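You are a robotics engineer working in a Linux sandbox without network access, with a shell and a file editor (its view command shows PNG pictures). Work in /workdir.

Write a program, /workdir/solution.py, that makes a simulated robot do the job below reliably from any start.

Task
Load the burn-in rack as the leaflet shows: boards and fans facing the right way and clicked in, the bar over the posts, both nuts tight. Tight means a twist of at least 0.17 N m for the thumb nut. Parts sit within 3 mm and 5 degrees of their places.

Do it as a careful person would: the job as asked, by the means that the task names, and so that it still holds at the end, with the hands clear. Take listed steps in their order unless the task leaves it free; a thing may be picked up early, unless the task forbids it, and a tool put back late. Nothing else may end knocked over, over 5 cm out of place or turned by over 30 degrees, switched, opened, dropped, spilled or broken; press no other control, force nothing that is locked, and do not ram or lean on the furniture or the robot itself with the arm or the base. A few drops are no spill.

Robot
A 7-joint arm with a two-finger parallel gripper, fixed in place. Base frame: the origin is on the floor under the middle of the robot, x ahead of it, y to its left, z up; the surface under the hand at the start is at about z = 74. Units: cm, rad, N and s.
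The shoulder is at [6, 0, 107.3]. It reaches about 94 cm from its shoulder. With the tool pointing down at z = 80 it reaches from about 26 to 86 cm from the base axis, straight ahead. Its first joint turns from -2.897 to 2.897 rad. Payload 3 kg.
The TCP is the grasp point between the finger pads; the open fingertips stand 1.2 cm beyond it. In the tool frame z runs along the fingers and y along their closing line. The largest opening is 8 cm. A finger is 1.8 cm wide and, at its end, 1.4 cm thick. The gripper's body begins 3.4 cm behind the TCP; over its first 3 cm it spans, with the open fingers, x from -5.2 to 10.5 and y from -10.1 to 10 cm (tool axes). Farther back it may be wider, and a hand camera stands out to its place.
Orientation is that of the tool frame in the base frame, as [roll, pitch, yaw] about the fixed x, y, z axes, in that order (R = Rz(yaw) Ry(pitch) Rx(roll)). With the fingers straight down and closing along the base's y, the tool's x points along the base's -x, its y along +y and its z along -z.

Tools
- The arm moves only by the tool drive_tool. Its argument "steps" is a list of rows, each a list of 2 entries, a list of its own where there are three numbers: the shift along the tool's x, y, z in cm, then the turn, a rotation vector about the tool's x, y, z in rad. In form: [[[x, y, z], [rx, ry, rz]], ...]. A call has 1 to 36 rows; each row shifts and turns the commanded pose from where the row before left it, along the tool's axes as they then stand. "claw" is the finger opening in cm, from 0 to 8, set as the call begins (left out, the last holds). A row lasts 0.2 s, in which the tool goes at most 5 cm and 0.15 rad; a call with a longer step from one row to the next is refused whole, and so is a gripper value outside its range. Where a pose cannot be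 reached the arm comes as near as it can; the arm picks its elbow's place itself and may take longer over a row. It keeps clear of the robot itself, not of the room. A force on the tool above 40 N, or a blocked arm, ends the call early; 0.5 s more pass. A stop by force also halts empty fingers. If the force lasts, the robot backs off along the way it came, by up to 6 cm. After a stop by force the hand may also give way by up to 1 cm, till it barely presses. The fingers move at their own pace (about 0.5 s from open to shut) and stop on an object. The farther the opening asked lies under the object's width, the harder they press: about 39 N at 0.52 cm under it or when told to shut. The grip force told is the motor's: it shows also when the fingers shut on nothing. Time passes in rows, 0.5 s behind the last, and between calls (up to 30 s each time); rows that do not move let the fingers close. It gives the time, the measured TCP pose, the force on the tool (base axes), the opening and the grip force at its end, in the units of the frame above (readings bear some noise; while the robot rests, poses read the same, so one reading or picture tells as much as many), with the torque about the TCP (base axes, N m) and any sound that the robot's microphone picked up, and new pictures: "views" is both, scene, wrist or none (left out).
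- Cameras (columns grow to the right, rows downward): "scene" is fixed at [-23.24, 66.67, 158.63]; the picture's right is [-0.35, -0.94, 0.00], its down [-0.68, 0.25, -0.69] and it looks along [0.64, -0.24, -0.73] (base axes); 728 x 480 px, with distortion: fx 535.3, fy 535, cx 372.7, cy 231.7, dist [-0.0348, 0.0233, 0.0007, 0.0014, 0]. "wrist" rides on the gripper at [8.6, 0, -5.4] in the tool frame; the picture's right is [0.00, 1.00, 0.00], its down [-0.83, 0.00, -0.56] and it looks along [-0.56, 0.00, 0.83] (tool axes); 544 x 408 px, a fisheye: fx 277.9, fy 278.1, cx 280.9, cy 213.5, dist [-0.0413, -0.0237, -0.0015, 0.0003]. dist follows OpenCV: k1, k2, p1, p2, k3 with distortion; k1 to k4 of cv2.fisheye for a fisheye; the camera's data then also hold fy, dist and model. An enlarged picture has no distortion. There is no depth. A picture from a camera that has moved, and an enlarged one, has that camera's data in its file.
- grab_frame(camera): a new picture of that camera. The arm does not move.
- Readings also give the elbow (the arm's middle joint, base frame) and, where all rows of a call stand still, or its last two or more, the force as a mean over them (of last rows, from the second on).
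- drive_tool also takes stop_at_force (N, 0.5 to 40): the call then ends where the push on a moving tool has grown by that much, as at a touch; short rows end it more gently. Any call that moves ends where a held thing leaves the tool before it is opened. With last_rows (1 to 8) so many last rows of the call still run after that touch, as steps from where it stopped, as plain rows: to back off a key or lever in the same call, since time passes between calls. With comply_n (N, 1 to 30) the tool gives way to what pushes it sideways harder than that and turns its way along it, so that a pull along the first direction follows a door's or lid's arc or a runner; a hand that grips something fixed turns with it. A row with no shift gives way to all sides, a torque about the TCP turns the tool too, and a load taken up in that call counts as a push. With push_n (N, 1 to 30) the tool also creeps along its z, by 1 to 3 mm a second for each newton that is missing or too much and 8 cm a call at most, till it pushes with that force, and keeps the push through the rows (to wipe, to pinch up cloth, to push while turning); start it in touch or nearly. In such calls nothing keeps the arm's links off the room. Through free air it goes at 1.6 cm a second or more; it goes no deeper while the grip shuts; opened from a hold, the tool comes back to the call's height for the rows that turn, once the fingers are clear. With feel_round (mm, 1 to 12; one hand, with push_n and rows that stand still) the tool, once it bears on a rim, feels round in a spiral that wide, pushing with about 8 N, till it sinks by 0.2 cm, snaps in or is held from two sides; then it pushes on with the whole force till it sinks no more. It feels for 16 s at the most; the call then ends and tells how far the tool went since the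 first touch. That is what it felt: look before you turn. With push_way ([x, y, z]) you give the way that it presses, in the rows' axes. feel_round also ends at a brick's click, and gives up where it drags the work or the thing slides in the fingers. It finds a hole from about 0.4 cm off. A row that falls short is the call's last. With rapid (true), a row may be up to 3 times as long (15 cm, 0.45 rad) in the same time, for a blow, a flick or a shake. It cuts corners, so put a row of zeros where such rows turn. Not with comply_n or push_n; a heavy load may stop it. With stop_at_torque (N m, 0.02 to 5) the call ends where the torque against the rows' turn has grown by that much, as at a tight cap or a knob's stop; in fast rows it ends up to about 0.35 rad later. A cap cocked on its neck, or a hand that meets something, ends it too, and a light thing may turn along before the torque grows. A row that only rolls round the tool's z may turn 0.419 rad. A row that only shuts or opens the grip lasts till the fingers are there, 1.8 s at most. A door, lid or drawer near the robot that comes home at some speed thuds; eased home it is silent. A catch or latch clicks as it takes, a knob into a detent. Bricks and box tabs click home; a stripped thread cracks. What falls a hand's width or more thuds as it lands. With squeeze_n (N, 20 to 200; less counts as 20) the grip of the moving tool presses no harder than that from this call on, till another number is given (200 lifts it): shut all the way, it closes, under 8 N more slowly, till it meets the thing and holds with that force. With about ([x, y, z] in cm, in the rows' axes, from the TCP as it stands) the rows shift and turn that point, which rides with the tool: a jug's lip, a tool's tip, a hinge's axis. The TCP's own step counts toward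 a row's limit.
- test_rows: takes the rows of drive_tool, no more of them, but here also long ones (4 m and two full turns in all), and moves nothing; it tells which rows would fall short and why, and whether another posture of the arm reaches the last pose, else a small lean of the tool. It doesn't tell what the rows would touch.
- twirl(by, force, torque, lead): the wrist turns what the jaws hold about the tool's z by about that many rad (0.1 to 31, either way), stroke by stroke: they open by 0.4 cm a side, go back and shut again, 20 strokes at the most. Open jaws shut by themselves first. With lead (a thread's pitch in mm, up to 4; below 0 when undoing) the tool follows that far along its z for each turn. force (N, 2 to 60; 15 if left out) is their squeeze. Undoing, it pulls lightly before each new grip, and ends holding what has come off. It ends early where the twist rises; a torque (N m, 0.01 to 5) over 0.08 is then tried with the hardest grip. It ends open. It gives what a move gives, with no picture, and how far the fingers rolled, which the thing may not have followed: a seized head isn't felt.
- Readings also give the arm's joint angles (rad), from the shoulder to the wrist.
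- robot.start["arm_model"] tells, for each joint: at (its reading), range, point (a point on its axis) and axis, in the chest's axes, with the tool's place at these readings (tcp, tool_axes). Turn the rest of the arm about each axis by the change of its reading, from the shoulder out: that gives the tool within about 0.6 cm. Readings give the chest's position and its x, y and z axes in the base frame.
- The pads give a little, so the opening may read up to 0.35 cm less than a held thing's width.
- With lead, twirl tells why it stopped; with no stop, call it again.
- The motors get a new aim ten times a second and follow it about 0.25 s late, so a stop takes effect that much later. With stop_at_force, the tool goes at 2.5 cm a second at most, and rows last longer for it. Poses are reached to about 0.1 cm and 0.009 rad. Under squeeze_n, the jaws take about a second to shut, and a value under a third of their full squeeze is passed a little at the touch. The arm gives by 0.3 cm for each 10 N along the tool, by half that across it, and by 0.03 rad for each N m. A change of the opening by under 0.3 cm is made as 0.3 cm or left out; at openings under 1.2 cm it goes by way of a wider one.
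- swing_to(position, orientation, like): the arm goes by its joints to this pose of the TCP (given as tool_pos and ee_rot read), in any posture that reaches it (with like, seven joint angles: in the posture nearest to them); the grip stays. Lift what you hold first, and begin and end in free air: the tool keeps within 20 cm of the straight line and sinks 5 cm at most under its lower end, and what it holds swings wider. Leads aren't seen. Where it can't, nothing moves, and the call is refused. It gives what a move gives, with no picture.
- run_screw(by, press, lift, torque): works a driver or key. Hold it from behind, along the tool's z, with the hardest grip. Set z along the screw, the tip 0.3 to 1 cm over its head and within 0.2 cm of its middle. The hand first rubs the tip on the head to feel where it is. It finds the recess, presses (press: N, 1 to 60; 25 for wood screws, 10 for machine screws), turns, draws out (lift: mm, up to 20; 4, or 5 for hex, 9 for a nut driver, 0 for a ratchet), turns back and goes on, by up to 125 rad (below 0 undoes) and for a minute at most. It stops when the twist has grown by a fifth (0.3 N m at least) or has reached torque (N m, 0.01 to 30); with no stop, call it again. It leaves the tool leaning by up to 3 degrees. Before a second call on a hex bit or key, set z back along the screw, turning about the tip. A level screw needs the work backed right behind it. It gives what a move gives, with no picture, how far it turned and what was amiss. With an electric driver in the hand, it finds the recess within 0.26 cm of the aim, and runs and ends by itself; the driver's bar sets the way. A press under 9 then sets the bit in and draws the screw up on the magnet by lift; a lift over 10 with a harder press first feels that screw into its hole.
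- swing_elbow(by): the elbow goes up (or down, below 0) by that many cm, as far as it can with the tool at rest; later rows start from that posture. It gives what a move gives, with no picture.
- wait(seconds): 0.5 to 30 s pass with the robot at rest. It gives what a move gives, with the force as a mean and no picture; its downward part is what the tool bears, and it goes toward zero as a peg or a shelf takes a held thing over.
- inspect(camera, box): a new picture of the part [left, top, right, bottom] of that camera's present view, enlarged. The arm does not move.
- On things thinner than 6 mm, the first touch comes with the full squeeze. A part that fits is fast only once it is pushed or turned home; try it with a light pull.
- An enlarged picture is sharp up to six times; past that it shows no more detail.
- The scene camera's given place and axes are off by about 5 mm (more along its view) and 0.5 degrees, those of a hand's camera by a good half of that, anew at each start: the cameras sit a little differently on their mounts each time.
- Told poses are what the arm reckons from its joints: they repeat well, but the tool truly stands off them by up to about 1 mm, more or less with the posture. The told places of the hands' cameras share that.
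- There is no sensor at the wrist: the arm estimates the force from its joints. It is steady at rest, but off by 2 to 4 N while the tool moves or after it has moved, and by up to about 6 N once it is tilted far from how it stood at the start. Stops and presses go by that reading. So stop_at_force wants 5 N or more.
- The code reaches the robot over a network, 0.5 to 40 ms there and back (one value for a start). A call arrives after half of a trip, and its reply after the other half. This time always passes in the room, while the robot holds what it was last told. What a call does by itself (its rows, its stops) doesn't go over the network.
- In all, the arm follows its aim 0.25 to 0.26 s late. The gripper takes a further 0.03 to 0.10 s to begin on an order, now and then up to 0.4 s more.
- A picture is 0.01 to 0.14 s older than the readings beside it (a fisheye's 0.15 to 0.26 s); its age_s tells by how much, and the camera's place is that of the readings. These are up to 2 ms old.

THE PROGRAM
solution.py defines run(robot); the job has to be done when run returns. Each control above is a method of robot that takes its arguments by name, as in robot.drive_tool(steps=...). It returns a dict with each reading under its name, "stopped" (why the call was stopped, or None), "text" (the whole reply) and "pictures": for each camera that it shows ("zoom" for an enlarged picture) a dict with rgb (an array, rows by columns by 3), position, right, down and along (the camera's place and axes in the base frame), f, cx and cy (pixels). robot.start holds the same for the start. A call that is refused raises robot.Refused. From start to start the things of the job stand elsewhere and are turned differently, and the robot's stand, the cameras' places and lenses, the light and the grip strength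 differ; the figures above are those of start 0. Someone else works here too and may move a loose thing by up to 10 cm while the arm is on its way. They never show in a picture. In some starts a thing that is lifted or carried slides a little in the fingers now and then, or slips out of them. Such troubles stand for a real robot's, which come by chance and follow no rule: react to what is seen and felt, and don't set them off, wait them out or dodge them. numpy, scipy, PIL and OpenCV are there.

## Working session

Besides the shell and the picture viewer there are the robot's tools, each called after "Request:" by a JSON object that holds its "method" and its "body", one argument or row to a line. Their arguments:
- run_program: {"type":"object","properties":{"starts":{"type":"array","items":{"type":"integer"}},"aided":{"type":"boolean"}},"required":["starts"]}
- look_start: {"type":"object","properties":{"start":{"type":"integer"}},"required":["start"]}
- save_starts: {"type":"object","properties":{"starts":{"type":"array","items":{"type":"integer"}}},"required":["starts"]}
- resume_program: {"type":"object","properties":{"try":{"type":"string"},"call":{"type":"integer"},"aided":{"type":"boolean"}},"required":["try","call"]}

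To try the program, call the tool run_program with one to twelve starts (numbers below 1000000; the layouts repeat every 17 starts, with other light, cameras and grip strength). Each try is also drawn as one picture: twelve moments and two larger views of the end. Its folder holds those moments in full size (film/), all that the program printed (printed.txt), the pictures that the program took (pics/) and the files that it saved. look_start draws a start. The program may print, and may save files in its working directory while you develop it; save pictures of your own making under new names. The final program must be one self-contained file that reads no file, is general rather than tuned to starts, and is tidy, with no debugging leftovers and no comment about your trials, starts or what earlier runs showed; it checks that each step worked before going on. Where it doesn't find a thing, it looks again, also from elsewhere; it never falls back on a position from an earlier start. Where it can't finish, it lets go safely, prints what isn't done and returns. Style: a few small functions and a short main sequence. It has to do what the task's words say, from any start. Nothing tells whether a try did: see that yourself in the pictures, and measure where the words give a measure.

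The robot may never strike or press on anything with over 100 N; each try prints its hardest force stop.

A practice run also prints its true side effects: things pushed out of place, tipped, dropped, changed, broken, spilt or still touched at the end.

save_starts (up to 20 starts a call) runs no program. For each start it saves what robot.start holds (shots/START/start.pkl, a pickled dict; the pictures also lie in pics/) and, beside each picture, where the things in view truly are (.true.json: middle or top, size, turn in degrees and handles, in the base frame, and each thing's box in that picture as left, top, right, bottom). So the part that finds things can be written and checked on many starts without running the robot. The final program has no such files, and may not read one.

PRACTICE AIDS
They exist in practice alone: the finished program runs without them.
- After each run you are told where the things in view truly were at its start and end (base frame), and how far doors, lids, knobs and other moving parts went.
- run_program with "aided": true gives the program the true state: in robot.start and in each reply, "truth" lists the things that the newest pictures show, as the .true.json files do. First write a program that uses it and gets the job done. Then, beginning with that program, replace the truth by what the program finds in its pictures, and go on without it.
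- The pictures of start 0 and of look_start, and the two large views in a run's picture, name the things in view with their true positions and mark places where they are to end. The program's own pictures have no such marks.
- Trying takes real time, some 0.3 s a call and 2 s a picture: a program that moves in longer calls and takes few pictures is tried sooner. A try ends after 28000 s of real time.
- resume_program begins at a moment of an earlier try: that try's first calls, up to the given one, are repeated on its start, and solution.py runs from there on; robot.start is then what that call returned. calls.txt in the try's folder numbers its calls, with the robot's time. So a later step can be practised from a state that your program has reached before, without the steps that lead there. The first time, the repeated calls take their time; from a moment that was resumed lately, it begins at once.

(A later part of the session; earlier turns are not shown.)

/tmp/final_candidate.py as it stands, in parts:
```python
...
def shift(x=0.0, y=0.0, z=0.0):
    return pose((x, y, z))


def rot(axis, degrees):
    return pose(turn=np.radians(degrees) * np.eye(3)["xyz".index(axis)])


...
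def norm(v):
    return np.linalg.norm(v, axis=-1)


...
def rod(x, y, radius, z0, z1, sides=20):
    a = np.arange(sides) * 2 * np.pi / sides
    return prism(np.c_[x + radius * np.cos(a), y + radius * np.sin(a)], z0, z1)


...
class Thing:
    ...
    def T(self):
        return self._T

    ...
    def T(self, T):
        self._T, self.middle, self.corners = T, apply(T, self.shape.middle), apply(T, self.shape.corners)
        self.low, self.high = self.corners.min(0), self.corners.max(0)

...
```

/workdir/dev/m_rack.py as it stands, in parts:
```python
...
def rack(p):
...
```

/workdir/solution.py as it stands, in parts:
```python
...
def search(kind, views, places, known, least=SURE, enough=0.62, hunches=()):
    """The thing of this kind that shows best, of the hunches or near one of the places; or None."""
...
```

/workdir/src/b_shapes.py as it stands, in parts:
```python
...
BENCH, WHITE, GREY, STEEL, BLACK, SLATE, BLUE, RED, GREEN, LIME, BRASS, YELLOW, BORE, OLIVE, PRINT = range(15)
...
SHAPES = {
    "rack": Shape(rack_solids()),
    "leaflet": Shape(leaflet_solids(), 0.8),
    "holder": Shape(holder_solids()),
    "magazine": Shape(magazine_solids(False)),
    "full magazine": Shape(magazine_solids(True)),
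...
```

Request:
{"method": "run_program", "body": {
  "starts": [155],
  "aided": true
}}

```text
start 155: the program ran to its end; ended at 291 s after 123 calls; force stops 0; side effects: bi guide1 is still touched; picture: runs/042_start155/film.png
truly, at the start (base frame, cm): card guide middle [73.4, 28.2, 76.1], turned 116.0 degrees; spacer sleeve middle [54.7, 20.3, 78.2], turned -49.0 degrees; card guide middle [51.2, 10.3, 76.1], turned 150.0 degrees; spacer sleeve middle [64.5, 8.9, 78.2], turned -49.0 degrees; hold-down bar middle [36.1, 31.7, 76.8], turned -53.0 degrees; burn-in board middle [15.7, 51.3, 79.4], turned -123.0 degrees; burn-in board middle [17.6, 54.0, 79.4], turned -123.0 degrees; burn-in board middle [19.4, 56.8, 79.4], turned -123.0 degrees; burn-in board middle [21.2, 59.5, 79.4], turned -123.0 degrees; burn-in board middle [23.0, 62.3, 79.4], turned -123.0 degrees; burn-in board middle [24.8, 65.1, 79.4], turned -123.0 degrees; cooling fan middle [62.0, 23.0, 78.2], turned -49.0 degrees; thumb nut middle [58.7, 18.4, 75.5], turned 150.0 degrees; cooling fan middle [68.3, 15.8, 78.2], turned -49.0 degrees; thumb nut middle [60.4, 13.3, 75.5], turned 7.0 degrees
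truly, at the end (base frame, cm): card guide middle [73.4, 28.2, 76.1], turned 116.0 degrees; spacer sleeve middle [54.7, 20.3, 78.2], turned -49.0 degrees; card guide middle [51.2, 10.2, 78.1], turned 150.0 degrees; spacer sleeve middle [64.5, 8.9, 78.2], turned -49.0 degrees; hold-down bar middle [36.1, 31.7, 76.8], turned -53.0 degrees; burn-in board middle [15.7, 51.3, 79.4], turned -123.0 degrees; burn-in board middle [17.6, 54.0, 79.4], turned -123.0 degrees; burn-in board middle [19.4, 56.8, 79.4], turned -123.0 degrees; burn-in board middle [21.2, 59.5, 79.4], turned -123.0 degrees; burn-in board middle [23.0, 62.3, 79.4], turned -123.0 degrees; burn-in board middle [24.8, 65.1, 79.4], turned -123.0 degrees; cooling fan middle [62.0, 23.0, 78.2], turned -49.0 degrees; thumb nut middle [58.7, 18.4, 75.5], turned 150.0 degrees; cooling fan middle [68.3, 15.8, 78.2], turned -49.0 degrees; thumb nut middle [60.4, 13.3, 75.5], turned 7.0 degrees; fittings holder middle [62.2, 16.9, 75.1], turned -49.0 degrees
rack<[41.74 41.83 79.13] yaw -45.2 tilt 0.0>
leaflet<[53.77 64.03 86.91] yaw -65.2 tilt 0.7>
magazine<[20.51 58.63 74.67] yaw -124.0 tilt 0.1>
board<[24.83 65.06 79.33] yaw -124.0 tilt 4.1>
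board<[22.98 62.32 79.33] yaw -124.0 tilt 4.1>
board<[21.14 59.58 79.32] yaw -124.0 tilt 4.1>
board<[19.29 56.85 79.32] yaw -124.0 tilt 4.1>
board<[17.45 54.11 79.31] yaw -124.0 tilt 4.1>
board<[15.6  51.38 79.31] yaw -124.0 tilt 4.1>
holder<[62.16 16.9  75.16] yaw -49.4 tilt 0.5>
guide<[73.41 28.1  76.08] yaw -64.2 tilt 0.3>
guide<[51.06 10.4  76.05] yaw -30.0 tilt 0.1>
fan<[68.11 15.7  78.18] yaw -49.3 tilt 0.2>
fan<[61.91 22.98 78.18] yaw -49.4 tilt 0.6>
bar<[36.04 31.72 76.62] yaw 127.1 tilt 0.5>
nut<[60.23 13.29 75.51] yaw 0.4 tilt 1.0>
nut<[58.57 18.44 75.51] yaw -0.2 tilt 1.0>
sleeve<[64.39  8.88 78.19] yaw 0.2 tilt 1.0>
sleeve<[54.6  20.26 78.18] yaw -0.4 tilt 0.4>
load <[ 3.02 -0.1   3.23] r[   0.34 -180.      0.11]> passable True 0.44999999999999996 0.44999999999999996
<[53.7   8.76 79.52] r[ 46.5  173.55   0.2 ]> 2.0
<[50.85 12.08 79.52] r[ 45.27 173.87   0.19]> 1.3049145
<[48.41 15.1  79.5 ] r[ 41.7  174.77   0.19]> 1.305356
<[46.66 17.34 79.39] r[ 35.97 176.04   0.17]> 1.4738383
<[45.67 18.64 79.39] r[ 28.25 177.45   0.16]> 1.3181673
<[45.35 19.16 79.39] r[ 18.73 178.71   0.14]> 1.3106813
<[45.43 19.32 79.4 ] r[  7.61 179.53   0.12]> 1.3068743
<[45.6  19.58 79.4 ] r[ -4.87 179.64   0.1 ]> 1.303144
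<[45.61 20.34 79.4 ] r[-18.43 178.77   0.07]> 1.306159
<[45.33 21.75 79.4 ] r[-32.78 176.71   0.05]> 1.5346274
<[44.78 23.72 79.89] r[-47.57 173.33   0.03]> 1.3035327
<[44.08 25.96 79.89] r[-62.46 168.56   0.01]> 1.3023921
<[43.4  28.14 80.98] r[-77.11 162.39  -0.01]> 1.6821909
<[42.88 29.99 80.99] r[-91.19 154.95  -0.02]> 0.6117563
<[42.56 31.42 82.13] r[-104.42  146.38   -0.04]> 1.1258135
<[42.37 32.54 82.13] r[-116.54  136.95   -0.05]> 1.1250262
<[42.19 33.58 82.14] r[-127.38  126.95   -0.06]> 1.1231377
<[41.9  34.77 82.14] r[-136.83  116.72   -0.07]> 1.121901
<[41.44 36.28 81.  ] r[-144.85  106.64   -0.07]> 0.59761137
<[40.83 38.09 81.  ] r[-151.45   97.06   -0.07]> 0.59763336
<[40.19 40.02 81.  ] r[-156.69   88.37   -0.08]> 0.5948062
<[39.7  41.85 81.  ] r[-160.68   80.9    -0.08]> 0.5944667
<[39.5  43.32 81.  ] r[-163.53   74.99   -0.08]> 0.59575385
<[39.68 44.3  80.99] r[-165.34   70.93   -0.08]> 0.5942466
<[40.25 44.8  80.99] r[-166.16   69.     -0.08]> 0.6245198
```

```bash
cd /workdir && cp /tmp/final_candidate.py solution.py; cat runs/042_start155/printed.txt; cat runs/042_start155/log.txt | cut -c1-220 | head -80
```

```text
rack<[41.74 41.83 79.13] yaw -45.2 tilt 0.0>
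leaflet<[53.77 64.03 86.91] yaw -65.2 tilt 0.7>
magazine<[20.51 58.63 74.67] yaw -124.0 tilt 0.1>
board<[24.83 65.06 79.33] yaw -124.0 tilt 4.1>
board<[22.98 62.32 79.33] yaw -124.0 tilt 4.1>
board<[21.14 59.58 79.32] yaw -124.0 tilt 4.1>
board<[19.29 56.85 79.32] yaw -124.0 tilt 4.1>
board<[17.45 54.11 79.31] yaw -124.0 tilt 4.1>
board<[15.6  51.38 79.31] yaw -124.0 tilt 4.1>
holder<[62.16 16.9  75.16] yaw -49.4 tilt 0.5>
guide<[73.41 28.1  76.08] yaw -64.2 tilt 0.3>
guide<[51.06 10.4  76.05] yaw -30.0 tilt 0.1>
fan<[68.11 15.7  78.18] yaw -49.3 tilt 0.2>
fan<[61.91 22.98 78.18] yaw -49.4 tilt 0.6>
bar<[36.04 31.72 76.62] yaw 127.1 tilt 0.5>
nut<[60.23 13.29 75.51] yaw 0.4 tilt 1.0>
nut<[58.57 18.44 75.51] yaw -0.2 tilt 1.0>
sleeve<[64.39  8.88 78.19] yaw 0.2 tilt 1.0>
sleeve<[54.6  20.26 78.18] yaw -0.4 tilt 0.4>
load <[ 3.02 -0.1   3.23] r[   0.34 -180.      0.11]> passable True 0.44999999999999996 0.44999999999999996
<[53.7   8.76 79.52] r[ 46.5  173.55   0.2 ]> 2.0
<[50.85 12.08 79.52] r[ 45.27 173.87   0.19]> 1.3049145
<[48.41 15.1  79.5 ] r[ 41.7  174.77   0.19]> 1.305356
<[46.66 17.34 79.39] r[ 35.97 176.04   0.17]> 1.4738383
<[45.67 18.64 79.39] r[ 28.25 177.45   0.16]> 1.3181673
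<[45.35 19.16 79.39] r[ 18.73 178.71   0.14]> 1.3106813
<[45.43 19.32 79.4 ] r[  7.61 179.53   0.12]> 1.3068743
<[45.6  19.58 79.4 ] r[ -4.87 179.64   0.1 ]> 1.303144
<[45.61 20.34 79.4 ] r[-18.43 178.77   0.07]> 1.306159
<[45.33 21.75 79.4 ] r[-32.78 176.71   0.05]> 1.5346274
<[44.78 23.72 79.89] r[-47.57 173.33   0.03]> 1.3035327
<[44.08 25.96 79.89] r[-62.46 168.56   0.01]> 1.3023921
<[43.4  28.14 80.98] r[-77.11 162.39  -0.01]> 1.6821909
<[42.88 29.99 80.99] r[-91.19 154.95  -0.02]> 0.6117563
<[42.56 31.42 82.13] r[-104.42  146.38   -0.04]> 1.1258135
<[42.37 32.54 82.13] r[-116.54  136.95   -0.05]> 1.1250262
<[42.19 33.58 82.14] r[-127.38  126.95   -0.06]> 1.1231377
<[41.9  34.77 82.14] r[-136.83  116.72   -0.07]> 1.121901
<[41.44 36.28 81.  ] r[-144.85  106.64   -0.07]> 0.59761137
<[40.83 38.09 81.  ] r[-151.45   97.06   -0.07]> 0.59763336
<[40.19 40.02 81.  ] r[-156.69   88.37   -0.08]> 0.5948062
<[39.7  41.85 81.  ] r[-160.68   80.9    -0.08]> 0.5944667
<[39.5  43.32 81.  ] r[-163.53   74.99   -0.08]> 0.59575385
<[39.68 44.3  80.99] r[-165.34   70.93   -0.08]> 0.5942466
<[40.25 44.8  80.99] r[-166.16   69.     -0.08]> 0.6245198
2s c1 v0 search rack [0.79@43,44/1 0.51@43,44/1]
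4s c3 v0   * swing_elbow {'by': 20} 7.80 [37.85 34.02 110.81] [0.60 0.40 2.30] 8.00 out of reach, approached as far as the arm can: row 1
9s c14 v4   * swing_elbow {'by': 20} 25.40 [48.95 53.19 110.89] [0.30 1.00 0.50] 8.00 out of reach, approached as far as the arm can: row 1
14s c25 v8 calibrate 0.85 <[ 0.18 -2.61 -0.04] r[-0.38  0.12 -1.01]>
15s c25 v8 calibrate 0.90 <[ 0.11 -2.29  0.  ] r[-0.46  0.01 -0.95]>
15s c25 v8 calibrate 0.81 <[-0.23 -2.33  0.06] r[-0.56  0.12 -0.91]>
15s c25 v8 calibrate 0.87 <[-0.1  -2.7  -0.01] r[-0.32  0.21 -0.95]>
15s c25 v8 calibrated <[0.16 0.14 0.08] r[-0.    0.01 -0.04]> <[40.42 40.53 74.  ] r[  0.02  -0.02 -45.42]> 0.04
19s c25 v8 leaflet 0.76 <[-6.79 27.95 -0.3 ] r[ -0.45   0.57 -19.79]>
21s c27 v8   * swing_elbow {'by': 20} 55.80 [12.01 59.17 104.94] [1.30 0.80 1.00] 8.00 out of reach, approached as far as the arm can: row 1
23s c31 v9   * swing_elbow {'by': 20} 64.30 [22.20 48.94 104.73] [1.10 1.70 1.20] 8.00 out of reach, approached as far as the arm can: row 1
28s c41 v12   * swing_elbow {'by': 20} 83.30 [66.57 10.29 104.97] [0.50 0.80 1.40] 8.00 out of reach, approached as far as the arm can: row 1
35s c46 v14 search full magazine [0.75@20,59/0 0.37@20,58/1]
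41s c46 v14 search holder [0.57@62,17/0 0.56@62,17/1 0.37@12,16/1 0.26@12,16/1 0.26@20,1/2]
45s c46 v14 search guide [0.92@73,28/0 0.92@73,28/0 0.88@73,28/180 0.88@73,28/180 0.74@73,28/180 0.74@73,28/180]
49s c46 v14 search guide [0.78@51,10/0 0.78@51,10/0 0.75@51,10/180 0.75@51,10/180 0.74@51,10/180 0.74@51,10/180]
52s c46 v14 search fan [0.65@68,16/0 0.37@68,16/1]
56s c46 v14 search fan [0.69@62,23/1 0.44@62,23/0]
59s c46 v14 search bar [0.70@36,32/0]
61s c46 v14 search nut [0.82@60,13/1 0.59@60,13/44 0.58@60,13/88]
64s c46 v14 search nut [0.68@59,18/1 0.53@58,19/44 0.49@58,18/86]
78s c46 v14 search sleeve [0.53@64,9/1 0.52@64,9/1 0.38@9,7/91 0.27@35,7/1 0.26@35,7/0]
89s c46 v14 search sleeve [0.38@10,6/82 0.38@9,7/91 0.27@35,7/1 0.26@35,7/0 0.25@84,58/90]
93s c48 v14   * swing_elbow {'by': 20} 127.80 [70.19 2.77 104.85] [0.90 1.00 0.60] 8.00 out of reach, approached as far as the arm can: row 1
95s c52 v15   * swing_elbow {'by': 20} 136.30 [56.31 -0.96 104.76] [1.30 1.30 0.60] 8.00 out of reach, approached as far as the arm can: row 1
100s c60 v17   * swing_elbow {'by': 20} 154.90 [64.16 35.57 104.83] [0.80 0.60 1.00] 8.00 out of reach, approached as far as the arm can: row 1
116s c86 v25   * swing_elbow {'by': 20} 213.20 [41.62 11.91 104.83] [1.40 1.20 1.30] 8.00 out of reach, approached as far as the arm can: row 1
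123s c88 v26 search sleeve [0.64@55,20/0 0.39@8,7/91 0.28@6,9/0 0.21@21,-12/0 0.17@-13,63/3]
123s c88 v26 surveyed [magazine<[20.51 58.63 74.67] yaw -124.0 tilt 0.1> board<[24.83 65.06 79.33] yaw -124.0 tilt 4.1> board<[22.98 62.32 79.33] yaw -124.0 tilt 4.1> board<[21.14 59.58 79.32] yaw -124.0 tilt 4.1> board<
131s c98 v29 calibrate 0.84 <[-0.02 -0.06 -0.03] r[ 0.16 -0.08 -0.03]>
131s c98 v29 calibrate 0.86 <[ 0.04 -0.   -0.04] r[ 0.08 -0.07  0.03]>
132s c98 v29 calibrate 0.85 <[-0.09 -0.02 -0.03] r[ 0.28 -0.09  0.  ]>
132s c98 v29 calibrated <[0.03 0.21 0.07] r[ 0.07  0.19 -0.16]> <[40.42 40.52 74.  ] r[  0.02  -0.03 -45.23]> 0.04
132s c98 v29 ===== guide 0
137s c104 v31 size_up guide<[51.1  10.31 76.11] yaw -29.9 tilt 0.1> [0.93 0.77 0.86 0.75 0.98] [ 0.05 -0.09  0.07]
141s c108 v32 hover 0.99 <[ 0.   -0.01 -0.02] r[-0.07 -0.12 -0.01]>
147s c123 v33 load [0.97] <[ 0.02 -0.11  0.03] r[-0.07  0.    0.22]>
```

```bash
cd /workdir && nproc; sed -n 165,220p solution.py; sed -n 530,602p solution.py; sed -n 776,950p solution.py; cat runs/040_start155/pics/035_zoom.json; ls dev
```

```text
2
                points = apply(inv(b.T) @ a.T, a.shape.points)
                points = points[((points > b.shape.low - least) & (points < b.shape.high + least)).all(1)]
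                if len(points):
                    least = min(least, b.shape.distance(points).min())
        return least


# ------------------------------------------------------------------ the parts

BENCH, WHITE, GREY, STEEL, BLACK, SLATE, BLUE, RED, GREEN, LIME, BRASS, YELLOW, BORE, OLIVE, PRINT = range(15)
COLOURS = np.array([(168, 168, 168), (196, 194, 190), (184, 183, 182), (105, 112, 130), (52, 52, 55), (76, 76, 85),
                    (62, 90, 142), (152, 62, 60), (78, 90, 56), (150, 158, 108), (172, 150, 92), (206, 194, 76),
                    (78, 76, 72), (125, 133, 80), (80, 84, 100)])
GLOSS = np.array([0, 0, 0.1, 0.2, 0.12, 0.05, 0, 0, 0.25, 0, 0.2, 0, 0, 0.3, 0], np.float32)

PLATE, POST_TOP, SLOT_FLOOR = 1.36, 10.25, 2.2
POSTS = [(-12.5, 2.1), (12.5, 2.1)]
FAN_POCKETS = [(-4.2, 6.8), (4.2, 6.8)]
SLOTS = [3.0 * (i - 2.5) for i in range(6)]


def keyed(a, b, cut):
    return np.array([(-a, -b), (a, -b), (a, b - cut), (a - cut, b), (-a, b)])


def fan_pocket(at, z0, z1, material):
    outer, inner = keyed(2.47, 1.27, 0.66) + at, keyed(2.29, 1.09, 0.54) + at
    return [(prism([outer[i - 1], outer[i], inner[i], inner[i - 1]], z0, z1), material) for i in range(5)]


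def holder_solids():
    solids = [(bevelled(10, 6.5, 0, 0.8, 0.2), SLATE)]
    for side in (-1, 1):
        solids += [(rod(7.5 * side, -3.5, 0.27, 0.8, 2.3, 8), STEEL)] + fan_pocket((4.8 * side, 3.8), 0.8, 1.3, SLATE)
    return solids


def rack_solids():
    """x runs along the rack, y toward the fans; the origin is on the bench, amid the board slots."""
    solids = [(box(-14.8, 14.8, -4.83, 8.55, 0, 1.15), GREY), (box(-14.6, 14.6, -4.6, 8.38, PLATE - 0.02, PLATE), BLUE)]
    for y in (-3.25, 3.25):
        for rim in ((-9.75, 9.75, y - 0.83, y - 0.69), (-9.75, 9.75, y + 0.69, y + 0.83),
                    (-9.75, -9.6, y - 0.83, y + 0.83), (9.6, 9.75, y - 0.83, y + 0.83)):
            solids.append((box(*rim, 2.06, 2.07), WHITE))
    for x, y in POSTS:
        solids += [(rod(x, y, 0.28, PLATE, POST_TOP - 0.12, 16), STEEL),
                   (rod(x, y, 0.2, POST_TOP - 0.01, POST_TOP, 12), WHITE)]
    for at in FAN_POCKETS:
        solids += fan_pocket(at, PLATE, 2.07, WHITE)
    for x in SLOTS:
        jaw = ((0.39, PLATE), (0.39, 2.46), (0.09, SLOT_FLOOR), (0.09, PLATE))
        solids += [(np.array([(x + s * a, y, z) for y in (-2.2, 2.2) for a, z in jaw]), BLACK) for s in (-1, 1)]
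        solids.append((box(x - 0.09, x + 0.09, -2, 2, PLATE, SLOT_FLOOR), BRASS))
    return solids




class Evidence:
    """How much better each material explains each pixel of a view than what is known to be there."""

    def __init__(self, view, known):
        self.view, costs = view, view.misfit
        index, self.depth, _, self.material = view.trace(view.grid, list(known) + view.blind)
        self.seen = (index < len(known)) & (self.material != PRINT) & view.rgb.reshape(-1, 3).any(1)
        gain = (np.minimum(costs[np.arange(len(costs)), self.material], 3.0)[:, None] - costs) / 2
        gain[:, WHITE] += (highlights(view, self.seen & (index < 0)) / 0.15 - 0.2).clip(0, 0.8)
        self.gain = np.float32(gain.clip(-1, 1) - 0.05) * self.seen[:, None]

    def at(self, points, material):
        """For a grid of points: the material's gain there, and whether the view shows them."""
        pixels = np.float32(self.view.project(points))
        layers = np.float32(np.c_[self.gain[:, material].clip(0), self.seen, self.depth.clip(0, 999)])
        found = cv2.remap(layers.reshape(*self.view.size[::-1], 3), pixels[..., 0], pixels[..., 1], cv2.INTER_NEAREST)
        return found[..., :2] * (found[..., 2:] > norm(points - self.view.T[:3, 3])[..., None] - 1.5)

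    def of(self, thing):
        """The gain of the pixels that the thing would cover, less that of a margin round it, and their number."""
        index, depth, _, material = self.view.trace(self.view.grid, [thing])
        covered = (index == 0) & self.seen & (depth < self.depth + 0.3)
        outline = np.uint8(index == 0).reshape(self.view.size[::-1])
        margin = (cv2.dilate(outline, np.ones((9, 9))) > cv2.dilate(outline, np.ones((3, 3)))).ravel() & self.seen
        mine = material[covered]
        spill = self.gain[margin].clip(0).sum(0) / (margin.sum() + 1)
        weight = DISTINCT[mine, self.material[covered]]
        return weight @ (self.gain[covered, mine] - spill[mine]), weight.sum()

    def support(self, points, normals, materials):
        """The mean gain of each row of surface points, as far as they face the camera and are not hidden."""
        view, rays = self.view, points - self.view.T[:3, 3]
        pixels, distance = np.rint(view.project(points)).astype(int), norm(rays)
        index = view.shows(pixels, 0) * (pixels @ (1, view.size[0]))
        facing = (-(rays * normals).sum(-1) / distance).clip(0)
        return (facing * (index > 0) * (distance < self.depth[index] + 0.3) * self.gain[index, materials]).mean(-1)

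    def best_place(self, thing):
        """The short level shift of the thing that gains most, as (gain in square cm, shifted thing)."""
        view, middle = self.view, thing.middle
        pixels = view.project(thing.corners)
        low, high = np.floor(pixels.min(0)).astype(int) - 3, np.ceil(pixels.max(0)).astype(int) + 3
        patch = np.mgrid[low[1]:high[1] + 1, low[0]:high[0] + 1][::-1]
        index, _, _, material = view.trace(patch.reshape(2, -1).T, [thing])
        material = np.where(index == 0, material, -1).reshape(patch.shape[1:])
        anchor, total = (low + high) // 2, np.zeros(view.size[::-1], np.float32)
        for m in np.unique(material)[1:]:
            gain, mask = self.gain[:, m].reshape(total.shape), np.float32(material == m)
            margin = cv2.dilate(mask, np.ones((7, 7))) * (material < 0)
            for layer, weights in ((gain, mask), (gain.clip(0), -margin * mask.sum() / (margin.sum() + 1))):
                total += cv2.filter2D(layer, -1, weights, anchor=(anchor - low).tolist(), borderType=cv2.BORDER_CONSTANT)
        pixel = norm(middle - view.T[:3, 3]) / view.f
        near = norm(view.grid - anchor) * pixel < 2 + 0.35 * thing.shape.radius
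        _, gain, _, best = cv2.minMaxLoc(total, np.uint8(near).reshape(total.shape))
        step = view.on_level(view.project(middle) + best - anchor, middle[2]) - middle
        return gain * pixel ** 2, thing.at(pose(step) @ thing.T)


def likeness(thing, views, known):
    """How well the thing's colours show where it should stand: 1 at best, below 0 if it isn't there."""
    sums = [Evidence(view.crop(thing.middle, 1.2 * thing.shape.radius, 56), known).of(thing) for view in views
            if view.shows(view.project(thing.middle))]
    gain, count = np.sum(sums + [(0, 5)], 0)
    return gain / count


# ------------------------------------------------------------------ the arm and its cameras

BENCH_Z = 74.0
DOWN = rot("y", 180)
STILL = [[[0, 0, 0], [0, 0, 0]]]

# ------------------------------------------------------------------ what is on the bench

UP, OVER = np.eye(4), rot("x", 180)
SPINS = [rot("z", yaw) for yaw in range(0, 360, 30)]
ON_FACE, ON_SIDE = [rot("x", 90), rot("x", -90)], [rot("y", 90), rot("y", -90)]
RESTS = {"guide": [UP, OVER] + ON_FACE, "board": [UP, rot("y", -90), rot("y", 86)], "fan": [UP] + ON_FACE + ON_SIDE,
         "bar": [UP, rot("x", 92.5), rot("x", -92.5)], "sleeve": [UP, ON_FACE[0]],
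         "nut": [UP, rot("x", 46), ON_FACE[0], OVER]}
# What gives a thing away: patches of a material, with their size and height.
MARKS = {"rack": [(BLUE, 6, 1.4)], "holder": [(SLATE, 5, 0.8)], "magazine": [(SLATE, 4, 0.8)],
         "full magazine": [(GREEN, 4, 6)], "board": [(OLIVE, 2, 1), (GREEN, 2, 1), (GREEN, 2, 6)],
         "guide": [(RED, 3, 2.5)], "fan": [(YELLOW, 0.8, 7.2), (BLACK, 2, 2)], "nut": [(BRASS, 1, 1.6)],
         "sleeve": [(WHITE, 0.8, 6), (WHITE, 0.8, 1)], "bar": [(BLACK, 1.2, 5), (BLACK, 1.2, 1)]}
FLOORS = {"rack": PLATE, "holder": 0.8, "magazine": 0.8}
ROUND = ("sleeve", "nut")
SURE = 0.42


def stood(thing, known):
    """The thing, raised or lowered onto the bench or the plate under it."""
    floor = 0.0
    for other in known if thing.kind in RESTS else []:
        local = apply(inv(other.T), thing.middle)
        if other.kind in FLOORS and ((local > other.shape.low) & (local < other.shape.high))[:2].all():
            floor = FLOORS[other.kind]
    return thing.at(shift(z=BENCH_Z + floor - thing.low[2]) @ thing.T)


def levelled(thing):
    """The pose of a thing; for a round one that leans, the like pose in which its y is level."""
    leans = thing.kind in ROUND and abs(thing.T[2, 2]) < 0.995
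    return thing.T @ rot("z", heading(thing.T[2, :2])) if leans else thing.T


def attitudes(kind, rest):
    """A thing of this kind in this rest, turned every way, with its middle at the origin."""
    shape = SHAPES[kind]
    step = 360 if kind in ROUND and abs(rest[2, 2]) > 0.99 else 10 if shape.radius > 8 else 20
    return [rot("z", yaw) @ rest @ pose(-shape.middle) for yaw in range(0, 360, step)]


def patches(kind, views, point, radius, known):
    """Places within the radius of the point where the views agree on unexplained marks of this kind; the best first."""
    evidences, found = [Evidence(view.small, known) for view in views], []
    steps = np.arange(-radius, radius, 0.4)
    offsets = np.dstack(np.meshgrid(steps, steps, [0.0]))
    for material, size, height in MARKS[kind] if views else []:
        places = offsets + (*point[:2], BENCH_Z + height)
        gain, seen = sum(evidence.at(places, material) for evidence in evidences).transpose(2, 0, 1)
        gain = gain / (seen + 1.5)
        score = cv2.GaussianBlur(gain, (0, 0), 1.7 * size) - 2 * cv2.GaussianBlur(gain, (0, 0), 6 * size)
        score[norm(offsets) > radius] = 0
        for rank in range(8):
            best = np.unravel_index(score.argmax(), score.shape)
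            if score[best] > 0.01:
                found.append((rank, places[best]))
            score[norm(places - places[best]) < max(2.5 * size, 0.7 * SHAPES[kind].radius)] = 0
    return [place for _, place in sorted(found, key=lambda patch: patch[0])]


def best_views(views, point, count):
    """The views that show the point largest and clear of their borders."""
    def merit(view):
        pixel = view.project(point)
        return min(0.25, min(*(pixel / view.size), *(1 - pixel / view.size))) * view.f / norm(point - view.T[:3, 3])

    return sorted((view for view in views if merit(view) > 0), key=merit, reverse=True)[:count]


def resting(kind, views, place, known):
    """Guesses at a thing near the place: for each of its rests, the pose that explains the colours best."""
    shape, looks = SHAPES[kind], {}
    for view in views[:2]:
        evidence = Evidence(view.crop(place, 1.9 * shape.radius, 80), known)
        for rest in RESTS.get(kind, [UP]):
            places = [evidence.best_place(stood(Thing(kind, shape, pose(place) @ attitude), known))
                      for attitude in attitudes(kind, rest)]
            best = max(places, key=lambda option: option[0])[1]
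            best = stood(evidence.best_place(stood(best, known))[1], known)
            looks[best] = likeness(best, views, known)
    rests = {tuple(thing.T[2, :3].round(1)): thing for thing in sorted(looks, key=looks.get)
             if looks[thing] > max(-0.15, max(looks.values()) - 0.25)}
    return [thing for first in rests.values() for thing in look_alikes(first)]


def scatter(shape, evidences, place):
    """Poses of the shape near the place, turned any way, that draw most support from the views; the best first."""
    (points, normals, materials), radius, rng = shape.skin, 3 + shape.radius / 2, np.random.default_rng(0)

    def merit(turns, middles):
        axes = turns.as_matrix().swapaxes(1, 2)
        surface = (points - shape.middle) @ axes + middles[:, None]
        sunk = (BENCH_Z - surface[..., 2].min(1)).clip(0)
        return np.mean([evidence.support(surface, normals @ axes, materials) for evidence in evidences], 0) - 0.1 * sunk

    spots = rng.uniform((-radius, -radius, 0), (radius, radius, 13), (200, 400, 3)) + (*place[:2], BENCH_Z)
    gain, seen = sum(evidence.at(spots, np.bincount(materials).argmax()) for evidence in evidences).reshape(-1, 2).T
    odds, turns = np.float64(gain / (seen + 1)) ** 4 + 1e-12, Rotation.random(12000, rng)
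    middles = rng.choice(spots.reshape(-1, 3), len(turns), p=odds / odds.sum())
    middles += turns.apply(shape.middle - rng.choice(points, len(turns)))
    merits = merit(turns, middles)
    for count, width in zip((400, 400, 250, 250, 150, 150, 100, 100), (1, 0.7, 0.5, 0.35, 0.25, 0.15, 0.1, 0.06)):
        best = np.repeat(np.argsort(-merits)[:count], 20)
        steps = rng.normal(size=(len(best), 6)) * width * (np.arange(len(best)) % 20 > 0)[:, None]
        turns = Rotation.from_rotvec(0.45 * steps[:, 3:]) * turns[best]
        middles = middles[best] + 0.25 * shape.radius * steps[:, :3]
        merits = merit(turns, middles)
        best = merits.reshape(-1, 20).argmax(1) + np.arange(0, len(best), 20)
        turns, middles, merits = turns[best], middles[best], merits[best]
    return [pose(middles[i], turns[i].as_rotvec()) @ pose(-shape.middle) for i in np.argsort(-merits)]


def tumbled(kind, views, place, known):
    """Guesses at a thing near the place that may lie or lean any way."""
    shape, found = SHAPES[kind], []
    for T in scatter(shape, [Evidence(view.crop(place, 3 + 1.5 * shape.radius, 200), known) for view in views], place):
        if all(shape.distance(apply(inv(other.T) @ T, shape.skin[0])).max() > 0.15 * shape.radius for other in found):
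            found.append(Thing(kind, shape, T))
    for thing in found[:10]:
        fit(thing, views, known, [0.5, 0.5, 0.5, 6, 6, 6])
    return found[:10]


def upheld(thing, known):
    """Whether the thing can stay as it is: its middle is amid the places where it bears, and it is sunk into nothing."""
    points = apply(thing.T, thing.shape.points)
    gaps = [(other.kind, other.shape.distance(apply(inv(other.T), points))) for other in known if thing.gap(other) < 0.5]
    gaps.append(("bench", points[:, 2] - BENCH_Z))
    bearing = points[np.min([gap for kind, gap in gaps if kind != "leaflet"], 0) < 0.5] - thing.middle
    spread = (bearing @ np.array([T[:3, 0] for T in SPINS]).T).max(0, initial=-99)
    return min(gap.min() for _, gap in gaps) > -0.5 and spread.min() > -0.15 * thing.shape.radius


def settled(thing, known):
    """The thing, tipped into the nearest of its rests."""
    ups = [thing.T[:3, :3] @ rest[2, :3] for rest in RESTS[thing.kind]]
    up, about = max(ups, key=lambda direction: direction[2]), pose(thing.middle)
    return stood(thing.at(about @ pose(turn=np.cross(up, (0, 0, 1))) @ inv(about) @ thing.T), known)


def coincide(thing, other):
    return (other.shape.distance(apply(inv(other.T) @ thing.T, thing.shape.skin[0])) < 0.3).mean() > 0.65


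def rate(thing, views, known, level=False):
    """Fits the thing to the views; near 1 where both its edges and its colours show, near 0 where it isn't."""
    size = thing.shape.radius
    lean = 0.1 if level else 1 + 8 / size
    share = fit(thing, views, known, [0.2 + 0.06 * size] * 2 + [0.2, lean, lean, 4 + 8 / size])
    doubt = 0.3 * (thing.kind in RESTS and not upheld(thing, known))
    doubt += any(coincide(thing, other) for other in known if other.kind == thing.kind)
    return 0.65 * share + 0.35 * likeness(thing, views, known) - doubt


def search(kind, views, places, known, least=SURE, enough=0.62, hunches=()):
    """The thing of this kind that shows best, of the hunches or near one of the places; or None."""
    ratings = {None: least, **{thing: rate(thing, best_views(views, thing.middle, 3), known) for thing in hunches}}
    for guess, handicap, count in ((resting, 0, 10), (tumbled, 0.08, 2 * (kind in RESTS))):
        for place in places[:count]:
            sight = best_views(views, place, 3)
            if sight and max(ratings.values()) < enough - handicap:
                ratings.update({thing: rate(thing, sight, known) - handicap for thing in guess(kind, sight, place, known)})
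    return max(ratings, key=ratings.get)


def look_alikes(thing):
    """The thing, and the poses that its outline hardly tells from it."""
    axes = {"rack": "z", "guide": "xyz", "fan": "z", "full magazine": "z"}.get(thing.kind, "")
    turns, about = [rot(axis, 180) for axis in axes], pose(thing.shape.middle)
    if thing.kind == "fan" and abs(thing.T[2, 1]) > 0.9:
        turns, about = turns + [rot("y", angle) for angle in (90, 180, 270)], shift(z=3.74)
    return [thing] + [thing.at(thing.T @ about @ turn @ inv(about)) for turn in turns]


{"position": [3.16, 59.09, 110.22], "right": [0.0009, 1.0, -0.0002], "down": [0.8246, -0.0007, 0.5658], "along": [0.5658, -0.0006, -0.8246], "f": 358.4, "cx": 272.8, "cy": 341.6, "age_s": 0.189}_cfg.py
_d155.py
_res.py
_res2.py
a_old.py
base.py
c_old.py
cmp.py
col.pkl
e1.py
e2.py
e3.py
e4.py
e5.py
e6.py
e7.py
e8.py
e9.py
f.sh
fv.py
g.sh
h_old.py
hook.py
inject.py
lg.sh
lib0.py
lint.py
lm.py
m_bar.py
m_fan.py
m_parts.py
m_rack.py
m_rack2.py
mv.py
off.py
ortho.py
pm.py
pm2.py
rack.pkl
racks.pkl
racks2.pkl
slips.py
sub.py
sv.py
t1.py
t10.py
t11.py
t12.py
t2.py
t20.py
t21.py
t22.py
t23.py
t24.py
t25.py
t26.py
t27.py
t28.py
t29.py
t3.py
t30.py
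t31.py
t32.py
t33.py
t34.py
t35.py
t36.py
t37.py
t38.py
t39.py
t4.py
t5.py
t6.py
t7.py
t8.py
t9.py
```

```bash
cd /workdir; python - <<'E'
import glob,re,collections
best=collections.defaultdict(list); n=0
for f in sorted(glob.glob('runs/03[0-7]_*/log.txt')):
    L=open(f).read().split('\n')
    if not any('search rack' in l for l in L[:5]): continue
    n+=1
    for l in L:
        if 'surveyed' in l: break
        m=re.search(r'v(\d+) search (.*?) \[(\S+?)@(-?\d+),(-?\d+)/(\d+)',l)
        if m:
            best[m[2]].append(float(m[3]))
            if float(m[3])<0.52 or int(m[1])>16: print(f.split('/')[1],l[:130])
print(n)
for k,v in best.items(): v.sort(); print(k,len(v),v[:6],v[len(v)//2])
E
cat dev/off.py | head -40; grep -n "def find(" -A 14 src/f_cell.py; grep -n "def holder_solids" -B3 -A7 src/b_shapes.py; sed -n 765,775p solution.py; for d in runs/036_* runs/040_*; do echo -n "$d "; ls $d/pics | grep zoom.png | sort -n | sed -n '9,20p' | tr -d '_zoom.png' | tr '\n' ' '; echo; done | head -30
```

```text
030_start17 479s c41 v14 search sleeve [0.50@65,59/1 0.49@58,37/2 0.46@58,37/2 0.44@58,37/2 0.24@75,40/2]
030_start33 395s c41 v14 search sleeve [0.31@59,35/180 0.04@56,35/121 0.03@58,35/118 0.03@58,35/103 0.01@57,35/129]
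030_start33 475s c79 v26 search sleeve [0.60@59,35/0 0.05@43,24/90 0.00@65,69/90 0.00@72,63/0 -0.03@26,56/90]
031_start50 452s c47 v14 search sleeve [0.18@80,56/0 0.15@69,65/90 0.07@64,65/70 0.00@72,57/90 0.00@62,74/0]
031_start50 563s c90 v26 search sleeve [0.63@59,35/1 0.19@68,63/91 0.00@73,62/0]
032_start65 447s c41 v14 search bar [0.29@19,10/93 0.29@19,10/93 0.28@24,14/0 0.28@24,14/1 0.24@21,11/1]
032_start65 610s c41 v14 search nut [0.46@86,20/8 0.34@86,20/47 0.34@86,20/177 0.33@86,20/91 0.30@86,20/69]
032_start65 733s c82 v26 search bar [0.77@31,39/0]
033_start70 10s c1 v0 search rack [0.21@2,15/0 0.21@2,15/0 0.20@2,15/0 0.20@2,15/0 0.15@63,16/0]
033_start70 57s c6 v1 search rack [0.17@47,36/1 0.16@47,36/0 0.00@7,-22/0 0.00@7,-22/0]
033_start70 910s c52 v16 search sleeve [0.30@56,13/90 0.15@52,56/36 0.08@52,56/37 0.07@47,63/68 0.06@46,57/2]
033_start70 1018s c98 v28 search sleeve [0.61@55,20/0 0.31@48,63/90 0.22@60,45/1 0.13@47,62/5 0.10@33,39/90]
033_start84 629s c41 v14 search sleeve [0.49@59,35/1 0.49@59,35/3 0.46@64,66/90 0.43@59,35/179 0.42@59,35/177 0.42@59,35/177]
034_start85 895s c41 v14 search nut [0.34@83,29/1 0.33@83,29/175 0.14@83,29/44 -0.40@81,25/53 -0.40@81,25/82]
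034_start85 970s c41 v14 search sleeve [0.26@86,48/89 0.24@6,36/2 0.24@36,11/0 0.18@29,4/89 0.08@28,24/90]
034_start85 1058s c82 v26 search nut [0.56@83,29/3 0.44@83,29/179 0.27@83,29/40]
034_start85 1095s c82 v26 search sleeve [0.73@58,37/0]
035_start101 452s c41 v14 search sleeve [0.34@6,34/1 0.31@82,53/90 0.28@61,28/90 0.27@36,11/0 0.27@36,11/0]
035_start101 530s c83 v26 search sleeve [0.66@59,36/0 -0.00@54,37/89]
035_start116 506s c41 v14 search nut [0.45@86,20/8 0.40@86,20/45 0.35@86,20/178 0.31@86,20/91 0.29@86,20/78]
037_start133 439s c40 v14 search nut [0.46@86,20/8 0.37@86,20/177 0.34@86,20/44 0.33@86,20/90 0.28@86,20/64]
037_start136 351s c41 v14 search sleeve [0.49@58,37/1 0.33@5,34/1 0.30@-4,34/0 0.30@86,47/90 0.29@-6,27/0]
84
rack 86 [0.17, 0.21, 0.66, 0.69, 0.69, 0.7] 0.76
full magazine 84 [0.7, 0.71, 0.72, 0.73, 0.73, 0.73] 0.8
holder 84 [0.52, 0.53, 0.54, 0.54, 0.54, 0.55] 0.6
guide 168 [0.58, 0.73, 0.75, 0.75, 0.75, 0.78] 0.89
fan 168 [0.58, 0.61, 0.61, 0.66, 0.67, 0.67] 0.78
bar 85 [0.29, 0.58, 0.61, 0.62, 0.62, 0.62] 0.7
nut 169 [0.34, 0.45, 0.46, 0.46, 0.54, 0.56] 0.78
sleeve 173 [0.18, 0.26, 0.3, 0.31, 0.34, 0.49] 0.78
exec(open('/workdir/dev/base.py').read())
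class Fake:
    def __init__(s,start): s.start=start
def foot(run):
    d=pickle.load(open(f'/workdir/runs/{run}/cp0.pkl','rb')) if glob.glob(f'/workdir/runs/{run}/cp0.pkl') else None
    TT=[Thing(k,SHAPES[k],T) for k,T,_ in d['things']]; P=apply(inv(TT[0].T),np.vstack([t.corners for t in TT if t.shape.radius>8])); return P.min(0)-(SIDE_ROOM,0,0),P.max(0)+(SIDE_ROOM,0,0)
def offline(run,cp,view=None):
    d=pickle.load(open(f'/workdir/runs/{run}/cp{cp}.pkl','rb')); cell=Cell(Fake(d['start']))
    cell.things=[Thing(k,SHAPES[k],T) for k,T,_ in d['things']]; cell.fixed=[t for t,(_,_,f) in zip(cell.things,d['things']) if f]
    cell.arm.mount_error,cell.arm.gain,cell.area,cell.headroom=d['err'],d['gain'],foot(run),0.0
    V=load_views(run)
    if view is not None:
        v=V[view]; n=[t.middle for t in cell.fixed]; cell.things=list(v.things); cell.fixed=[t for t in cell.things if min(norm(t.middle-m) for m in n)<1e-3]
        cell.arm.T=v.tool; cell.arm.opening=round(v.blind[0].shape.solids[2][0][:,1].min()*2,1); cell.load=v.load and v.load.at(inv(v.tool)@v.load.T)
    cell.rack,cell.leaflet=cell.things[:2]
    return cell,V
243:    def find(self, kind, views):
244-        """Searches the views for a thing in reach, but not under the leaflet or where it was twice seen in error."""
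245-        leaflet = inv(self.leaflet.T)
246-        places = [place for place in patches(kind, views, self.rack.middle, 60, self.things)
247-                  if norm((place - self.arm.shoulder)[:2]) < 92 and not (abs(apply(leaflet, place)[:2] - (0, 12)) < 20).all()
248-                  and sum(norm((place - ghost.middle)[:2]) < ghost.shape.radius for ghost in self.ghosts) < 2]
249-        hunches = [thing.at(thing.T) for thing in self.hunches if thing.kind == kind]
250-        thing = search(kind, views, [hunch.middle for hunch in hunches[:1]] + places, self.things, self.sure, hunches=hunches)
251-        if kind == "holder" and thing and thing.T[:3, 1] @ self.rack.T[:3, 1] < 0:
252-            thing.T = thing.T @ rot("z", 180)
253-        return thing
254-
255-    def take_stock(self, views, doubted):
256-        """Forgets the doubted things that the views show to be gone, and searches them for all that is missing."""
257-        for thing in doubted:
23-    return [(prism([outer[i - 1], outer[i], inner[i], inner[i - 1]], z0, z1), material) for i in range(5)]
24-
25-
26:def holder_solids():
27-    solids = [(bevelled(10, 6.5, 0, 0.8, 0.2), SLATE)]
28-    for side in (-1, 1):
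29-        solids += [(rod(7.5 * side, -3.5, 0.27, 0.8, 2.3, 8), STEEL)] + fan_pocket((4.8 * side, 3.8), 0.8, 1.3, SLATE)
30-    return solids
31-
32-
33-def rack_solids():
        view = view.scaled(np.zeros(2), scale, np.int32(scale * view.size)) if scale < 0.9 else view
        return view

    def look_from_outside(self):
        picture = self.robot.grab_frame(camera="scene")["pictures"]["scene"]
        f, centre = picture["f"], (picture["cx"], picture["cy"])
        lens = np.array([[f, 0, centre[0]], [0, picture.get("fy", f), centre[1]], [0, 0, 1]])
        plain = np.array([[f, 0, centre[0]], [0, f, centre[1]], [0, 0, 1]])
        rgb = cv2.undistort(picture["rgb"], lens, np.array(picture.get("dist", np.zeros(5))), None, plain)
        return View(balanced(rgb, white_balance(rgb)), f, centre, camera_pose(picture))

runs/036_start118 034 039 043 047 051 055 060 064 068 073 077 084 
runs/036_start119 034 038 042 046 051 055 059 063 068 073 078 084 
runs/036_start120 029 033 037 041 045 049 053 057 062 066 070 075 
runs/036_start121 036 041 045 049 053 057 061 066 070 076 081 086 
runs/036_start122 032 037 042 046 050 054 058 063 069 073 077 084 
runs/036_start123 029 033 037 041 045 049 053 057 062 067 071 076 
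runs/036_start124 030 034 038 042 047 052 056 060 064 068 072 077 
runs/036_start125 031 035 040 044 049 054 058 062 067 072 077 083 
runs/036_start126 029 033 038 042 047 052 056 060 065 071 075 080 
runs/036_start127 030 034 039 043 048 052 056 060 065 070 074 082 
runs/036_start128 033 038 043 049 053 057 061 065 070 074 078 085 
runs/036_start129 030 034 039 043 048 053 057 061 065 069 073 078 
runs/040_start147 032 037 041 046 050 054 059 064 070 074 078 086 
runs/040_start148 034 039 044 049 055 060 065 069 072 076 081 086 
runs/040_start149 030 034 038 042 046 050 054 059 064 069 073 078 
runs/040_start150 036 041 045 049 053 057 061 065 071 075 080 085 
runs/040_start151 029 033 038 043 048 053 057 061 065 069 073 080 
runs/040_start152 030 034 038 042 047 051 055 059 064 069 074 081 
runs/040_start153 030 034 038 042 047 051 055 059 064 069 074 080 
runs/040_start154 029 034 039 043 048 053 057 061 065 069 073 078 
runs/040_start155 035 040 044 048 053 057 061 065 069 074 079 086 
runs/040_start156 032 037 042 046 050 054 058 062 068 072 076 083 
runs/040_start161 033 037 041 045 050 055 059 063 067 071 074 090 
runs/040_start162 035 040 044 048 053 057 061 065 069 072 076 081 
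```

```bash
cd /workdir && cp -r src /tmp/src_bak12_pre && python - <<'E'
import re
p='src/b_shapes.py'; s=open(p).read()
s=s.replace('''SLOTS = [3.0 * (i - 2.5) for i in range(6)]
''','''SLOTS = [3.0 * (i - 2.5) for i in range(6)]
SLEEVE_PINS = [(-7.5, -3.5), (7.5, -3.5)]
''',1)
s=s.replace('''    for side in (-1, 1):
        solids += [(rod(7.5 * side, -3.5, 0.27, 0.8, 2.3, 8), STEEL)] +''','''    for side, pin in zip((-1, 1), SLEEVE_PINS):
        solids += [(rod(*pin, 0.27, 0.8, 2.3, 8), STEEL)] +''',1)
open(p,'w').write(s)
p='src/f_cell.py'; s=open(p).read()
s=s.replace("if norm((place - self.arm.shoulder)[:2]) < 92 and not","if 20 < norm((place - self.arm.shoulder)[:2]) < 92 and not",1)
s=s.replace('''        if kind == "holder" and thing and thing.T[:3, 1] @ self.rack.T[:3, 1] < 0:
            thing.T = thing.T @ rot("z", 180)
''','''        if kind == "holder" and thing:
            if thing.T[:3, 1] @ self.rack.T[:3, 1] < 0:
                thing.T = thing.T @ rot("z", 180)
            self.hunches += [Thing("sleeve", SHAPES["sleeve"], thing.T @ shift(*pin, 0.8)) for pin in SLEEVE_PINS]
''',1)
open(p,'w').write(s)
E
diff -r /tmp/src_bak12_pre src; cat dev/base.py | head -40; ls runs/042_start155; python - <<'E'
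import pickle,json,numpy as np
f=open('/workdir/runs/042_start155/views.pkl','rb'); V=[]
try:
    while 1: V.append(pickle.load(f))
except EOFError: pass
import cv2
for v in V[8:14]: print(v['T'][:3,3].round(2), v['f'], v['centre'], cv2.imdecode(v['jpg'],1).shape)
for n in '035 040 044 048 053 057'.split():
    d=json.load(open(f'/workdir/runs/040_start155/pics/{n}_zoom.json')); print(d['position'],d['f'],d['cx'],d['cy'],cv2.imread(f'/workdir/runs/040_start155/pics/{n}_zoom.png').shape)
E
```

```text
diff -r /tmp/src_bak12_pre/b_shapes.py src/b_shapes.py
14a15
> SLEEVE_PINS = [(-7.5, -3.5), (7.5, -3.5)]
28,29c29,30
<     for side in (-1, 1):
<         solids += [(rod(7.5 * side, -3.5, 0.27, 0.8, 2.3, 8), STEEL)] + fan_pocket((4.8 * side, 3.8), 0.8, 1.3, SLATE)
---
>     for side, pin in zip((-1, 1), SLEEVE_PINS):
>         solids += [(rod(*pin, 0.27, 0.8, 2.3, 8), STEEL)] + fan_pocket((4.8 * side, 3.8), 0.8, 1.3, SLATE)
diff -r /tmp/src_bak12_pre/f_cell.py src/f_cell.py
247c247
<                   if norm((place - self.arm.shoulder)[:2]) < 92 and not (abs(apply(leaflet, place)[:2] - (0, 12)) < 20).all()
---
>                   if 20 < norm((place - self.arm.shoulder)[:2]) < 92 and not (abs(apply(leaflet, place)[:2] - (0, 12)) < 20).all()
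251,252c251,254
<         if kind == "holder" and thing and thing.T[:3, 1] @ self.rack.T[:3, 1] < 0:
<             thing.T = thing.T @ rot("z", 180)
---
>         if kind == "holder" and thing:
>             if thing.T[:3, 1] @ self.rack.T[:3, 1] < 0:
>                 thing.T = thing.T @ rot("z", 180)
>             self.hunches += [Thing("sleeve", SHAPES["sleeve"], thing.T @ shift(*pin, 0.8)) for pin in SLEEVE_PINS]
import pickle,sys,time,json,glob
sys.path.insert(0,'/workdir/dev')
for f in sorted(glob.glob('/workdir/src/[a-y]_*.py')): exec(compile(open(f).read(),f,'exec'))
from lm import tile
np.set_printoptions(precision=2,suppress=True,linewidth=170)
def trace(*a): print(*a)
def watchdog(): pass
def told(p):
    T=np.eye(4); T[:3,:3]=Rotation.from_matrix(np.c_[p['right'],p['down'],p['along']]).as_matrix(); T[:3,3]=p['position']; return T
def mkview(p,H=np.eye(4)):
    rgb=p['rgb']
    if p.get('model')=='radial':
        K=np.array([[p['f'],0,p['cx']],[0,p['fy'],p['cy']],[0,0,1]]); rgb=cv2.undistort(rgb,K,p['dist'])
    return View(rgb,p['f'],(p['cx'],p['cy']),told(p)@H)
def overlay(v,things,others=(),z=1):
    im=cv2.resize(v.rgb,None,fx=z,fy=z,interpolation=cv2.INTER_CUBIC)
    for t in things:
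        o=Outline(v,t,[x for x in list(things)+list(others) if x is not t],0.2,most=1500)
        if not len(o.index): continue
        off,cl=o.peaks(1.5)
        for p,a,c in zip(o.pixels,off,cl):
            cv2.circle(im,tuple(np.rint((p+.5)*z-.5).astype(int).tolist()),0 if o.scale*z<12 else 1,(0,255,0) if abs(a)<1.3 and c>.3 else (255,0,255),-1)
    return im
def ps(T): return f'{T[:3,3]} yaw {heading(T[:3,0]):.1f} tilt {tilt(T):.1f}'
KINDS={'card guide':'guide','spacer sleeve':'sleeve','hold-down bar':'bar','burn-in board':'board','cooling fan':'fan','thumb nut':'nut','fittings holder':'holder'}
def true_things(truth):
    out=[]
    for t in (truth['things'] if isinstance(truth,dict) else truth):
        k=KINDS.get(t['name'])
        if k:
            th=Thing(k,SHAPES[k],pose(t['centre'])@rot('z',t['yaw']+(180 if k=='guide' else 0))@pose(-SHAPES[k].middle)); th.tilt=t['tilt']
            if k=='board': th.T=pose(t['centre'])@rot('z',t['yaw'])@rot('y',4)@pose(-SHAPES[k].middle)
            if k=='holder': th.T[2,3]=74
            out.append(th)
    return out
def survey_views(s):
    L,truth,mount=pickle.load(open(glob.glob(f'/workdir/runs/01[12]_start{s}/log.pkl')[0],'rb'))
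    g=white_balance(L[0]['rgb']); V=[]
    for p in L:
        v=mkview(p); v.own=white_balance(v.rgb)/g; v.rgb=balanced(v.rgb,g); v.blind=[Thing('hand',blind_shape(8.0),p['T'])]; v.tag=p['tag']; V.append(v)
calls.txt
cp0.pkl
film
film.png
log.txt
pics
printed.txt
solution.py
views.pkl
way.pkl
[  3.39  59.36 110.29] 360.2 [270.5 339.6] (544, 544, 3)
[ 21.9   40.42 110.08] 356.2 [271.3 341.6] (544, 544, 3)
[ 28.75  19.5  110.24] 357.6 [273.1 341.7] (544, 544, 3)
[ 54.14  26.01 110.16] 357.3 [274.5 341.7] (544, 544, 3)
[ 70.44   2.85 110.31] 360.8 [266.6 339.2] (544, 544, 3)
[ 77.56  28.39 110.07] 355.8 [270.3 343.3] (544, 544, 3)
[3.16, 59.09, 110.22] 358.4 272.8 341.6 (544, 544, 3)
[21.91, 40.18, 110.19] 359.5 271.2 339.0 (544, 544, 3)
[28.62, 19.36, 110.19] 358.2 273.0 341.3 (544, 544, 3)
[54.33, 26.04, 110.14] 356.7 275.9 343.0 (544, 544, 3)
[70.84, 2.94, 110.29] 359.7 266.6 339.8 (544, 544, 3)
[77.64, 28.44, 110.2] 357.9 270.3 340.9 (544, 544, 3)
```

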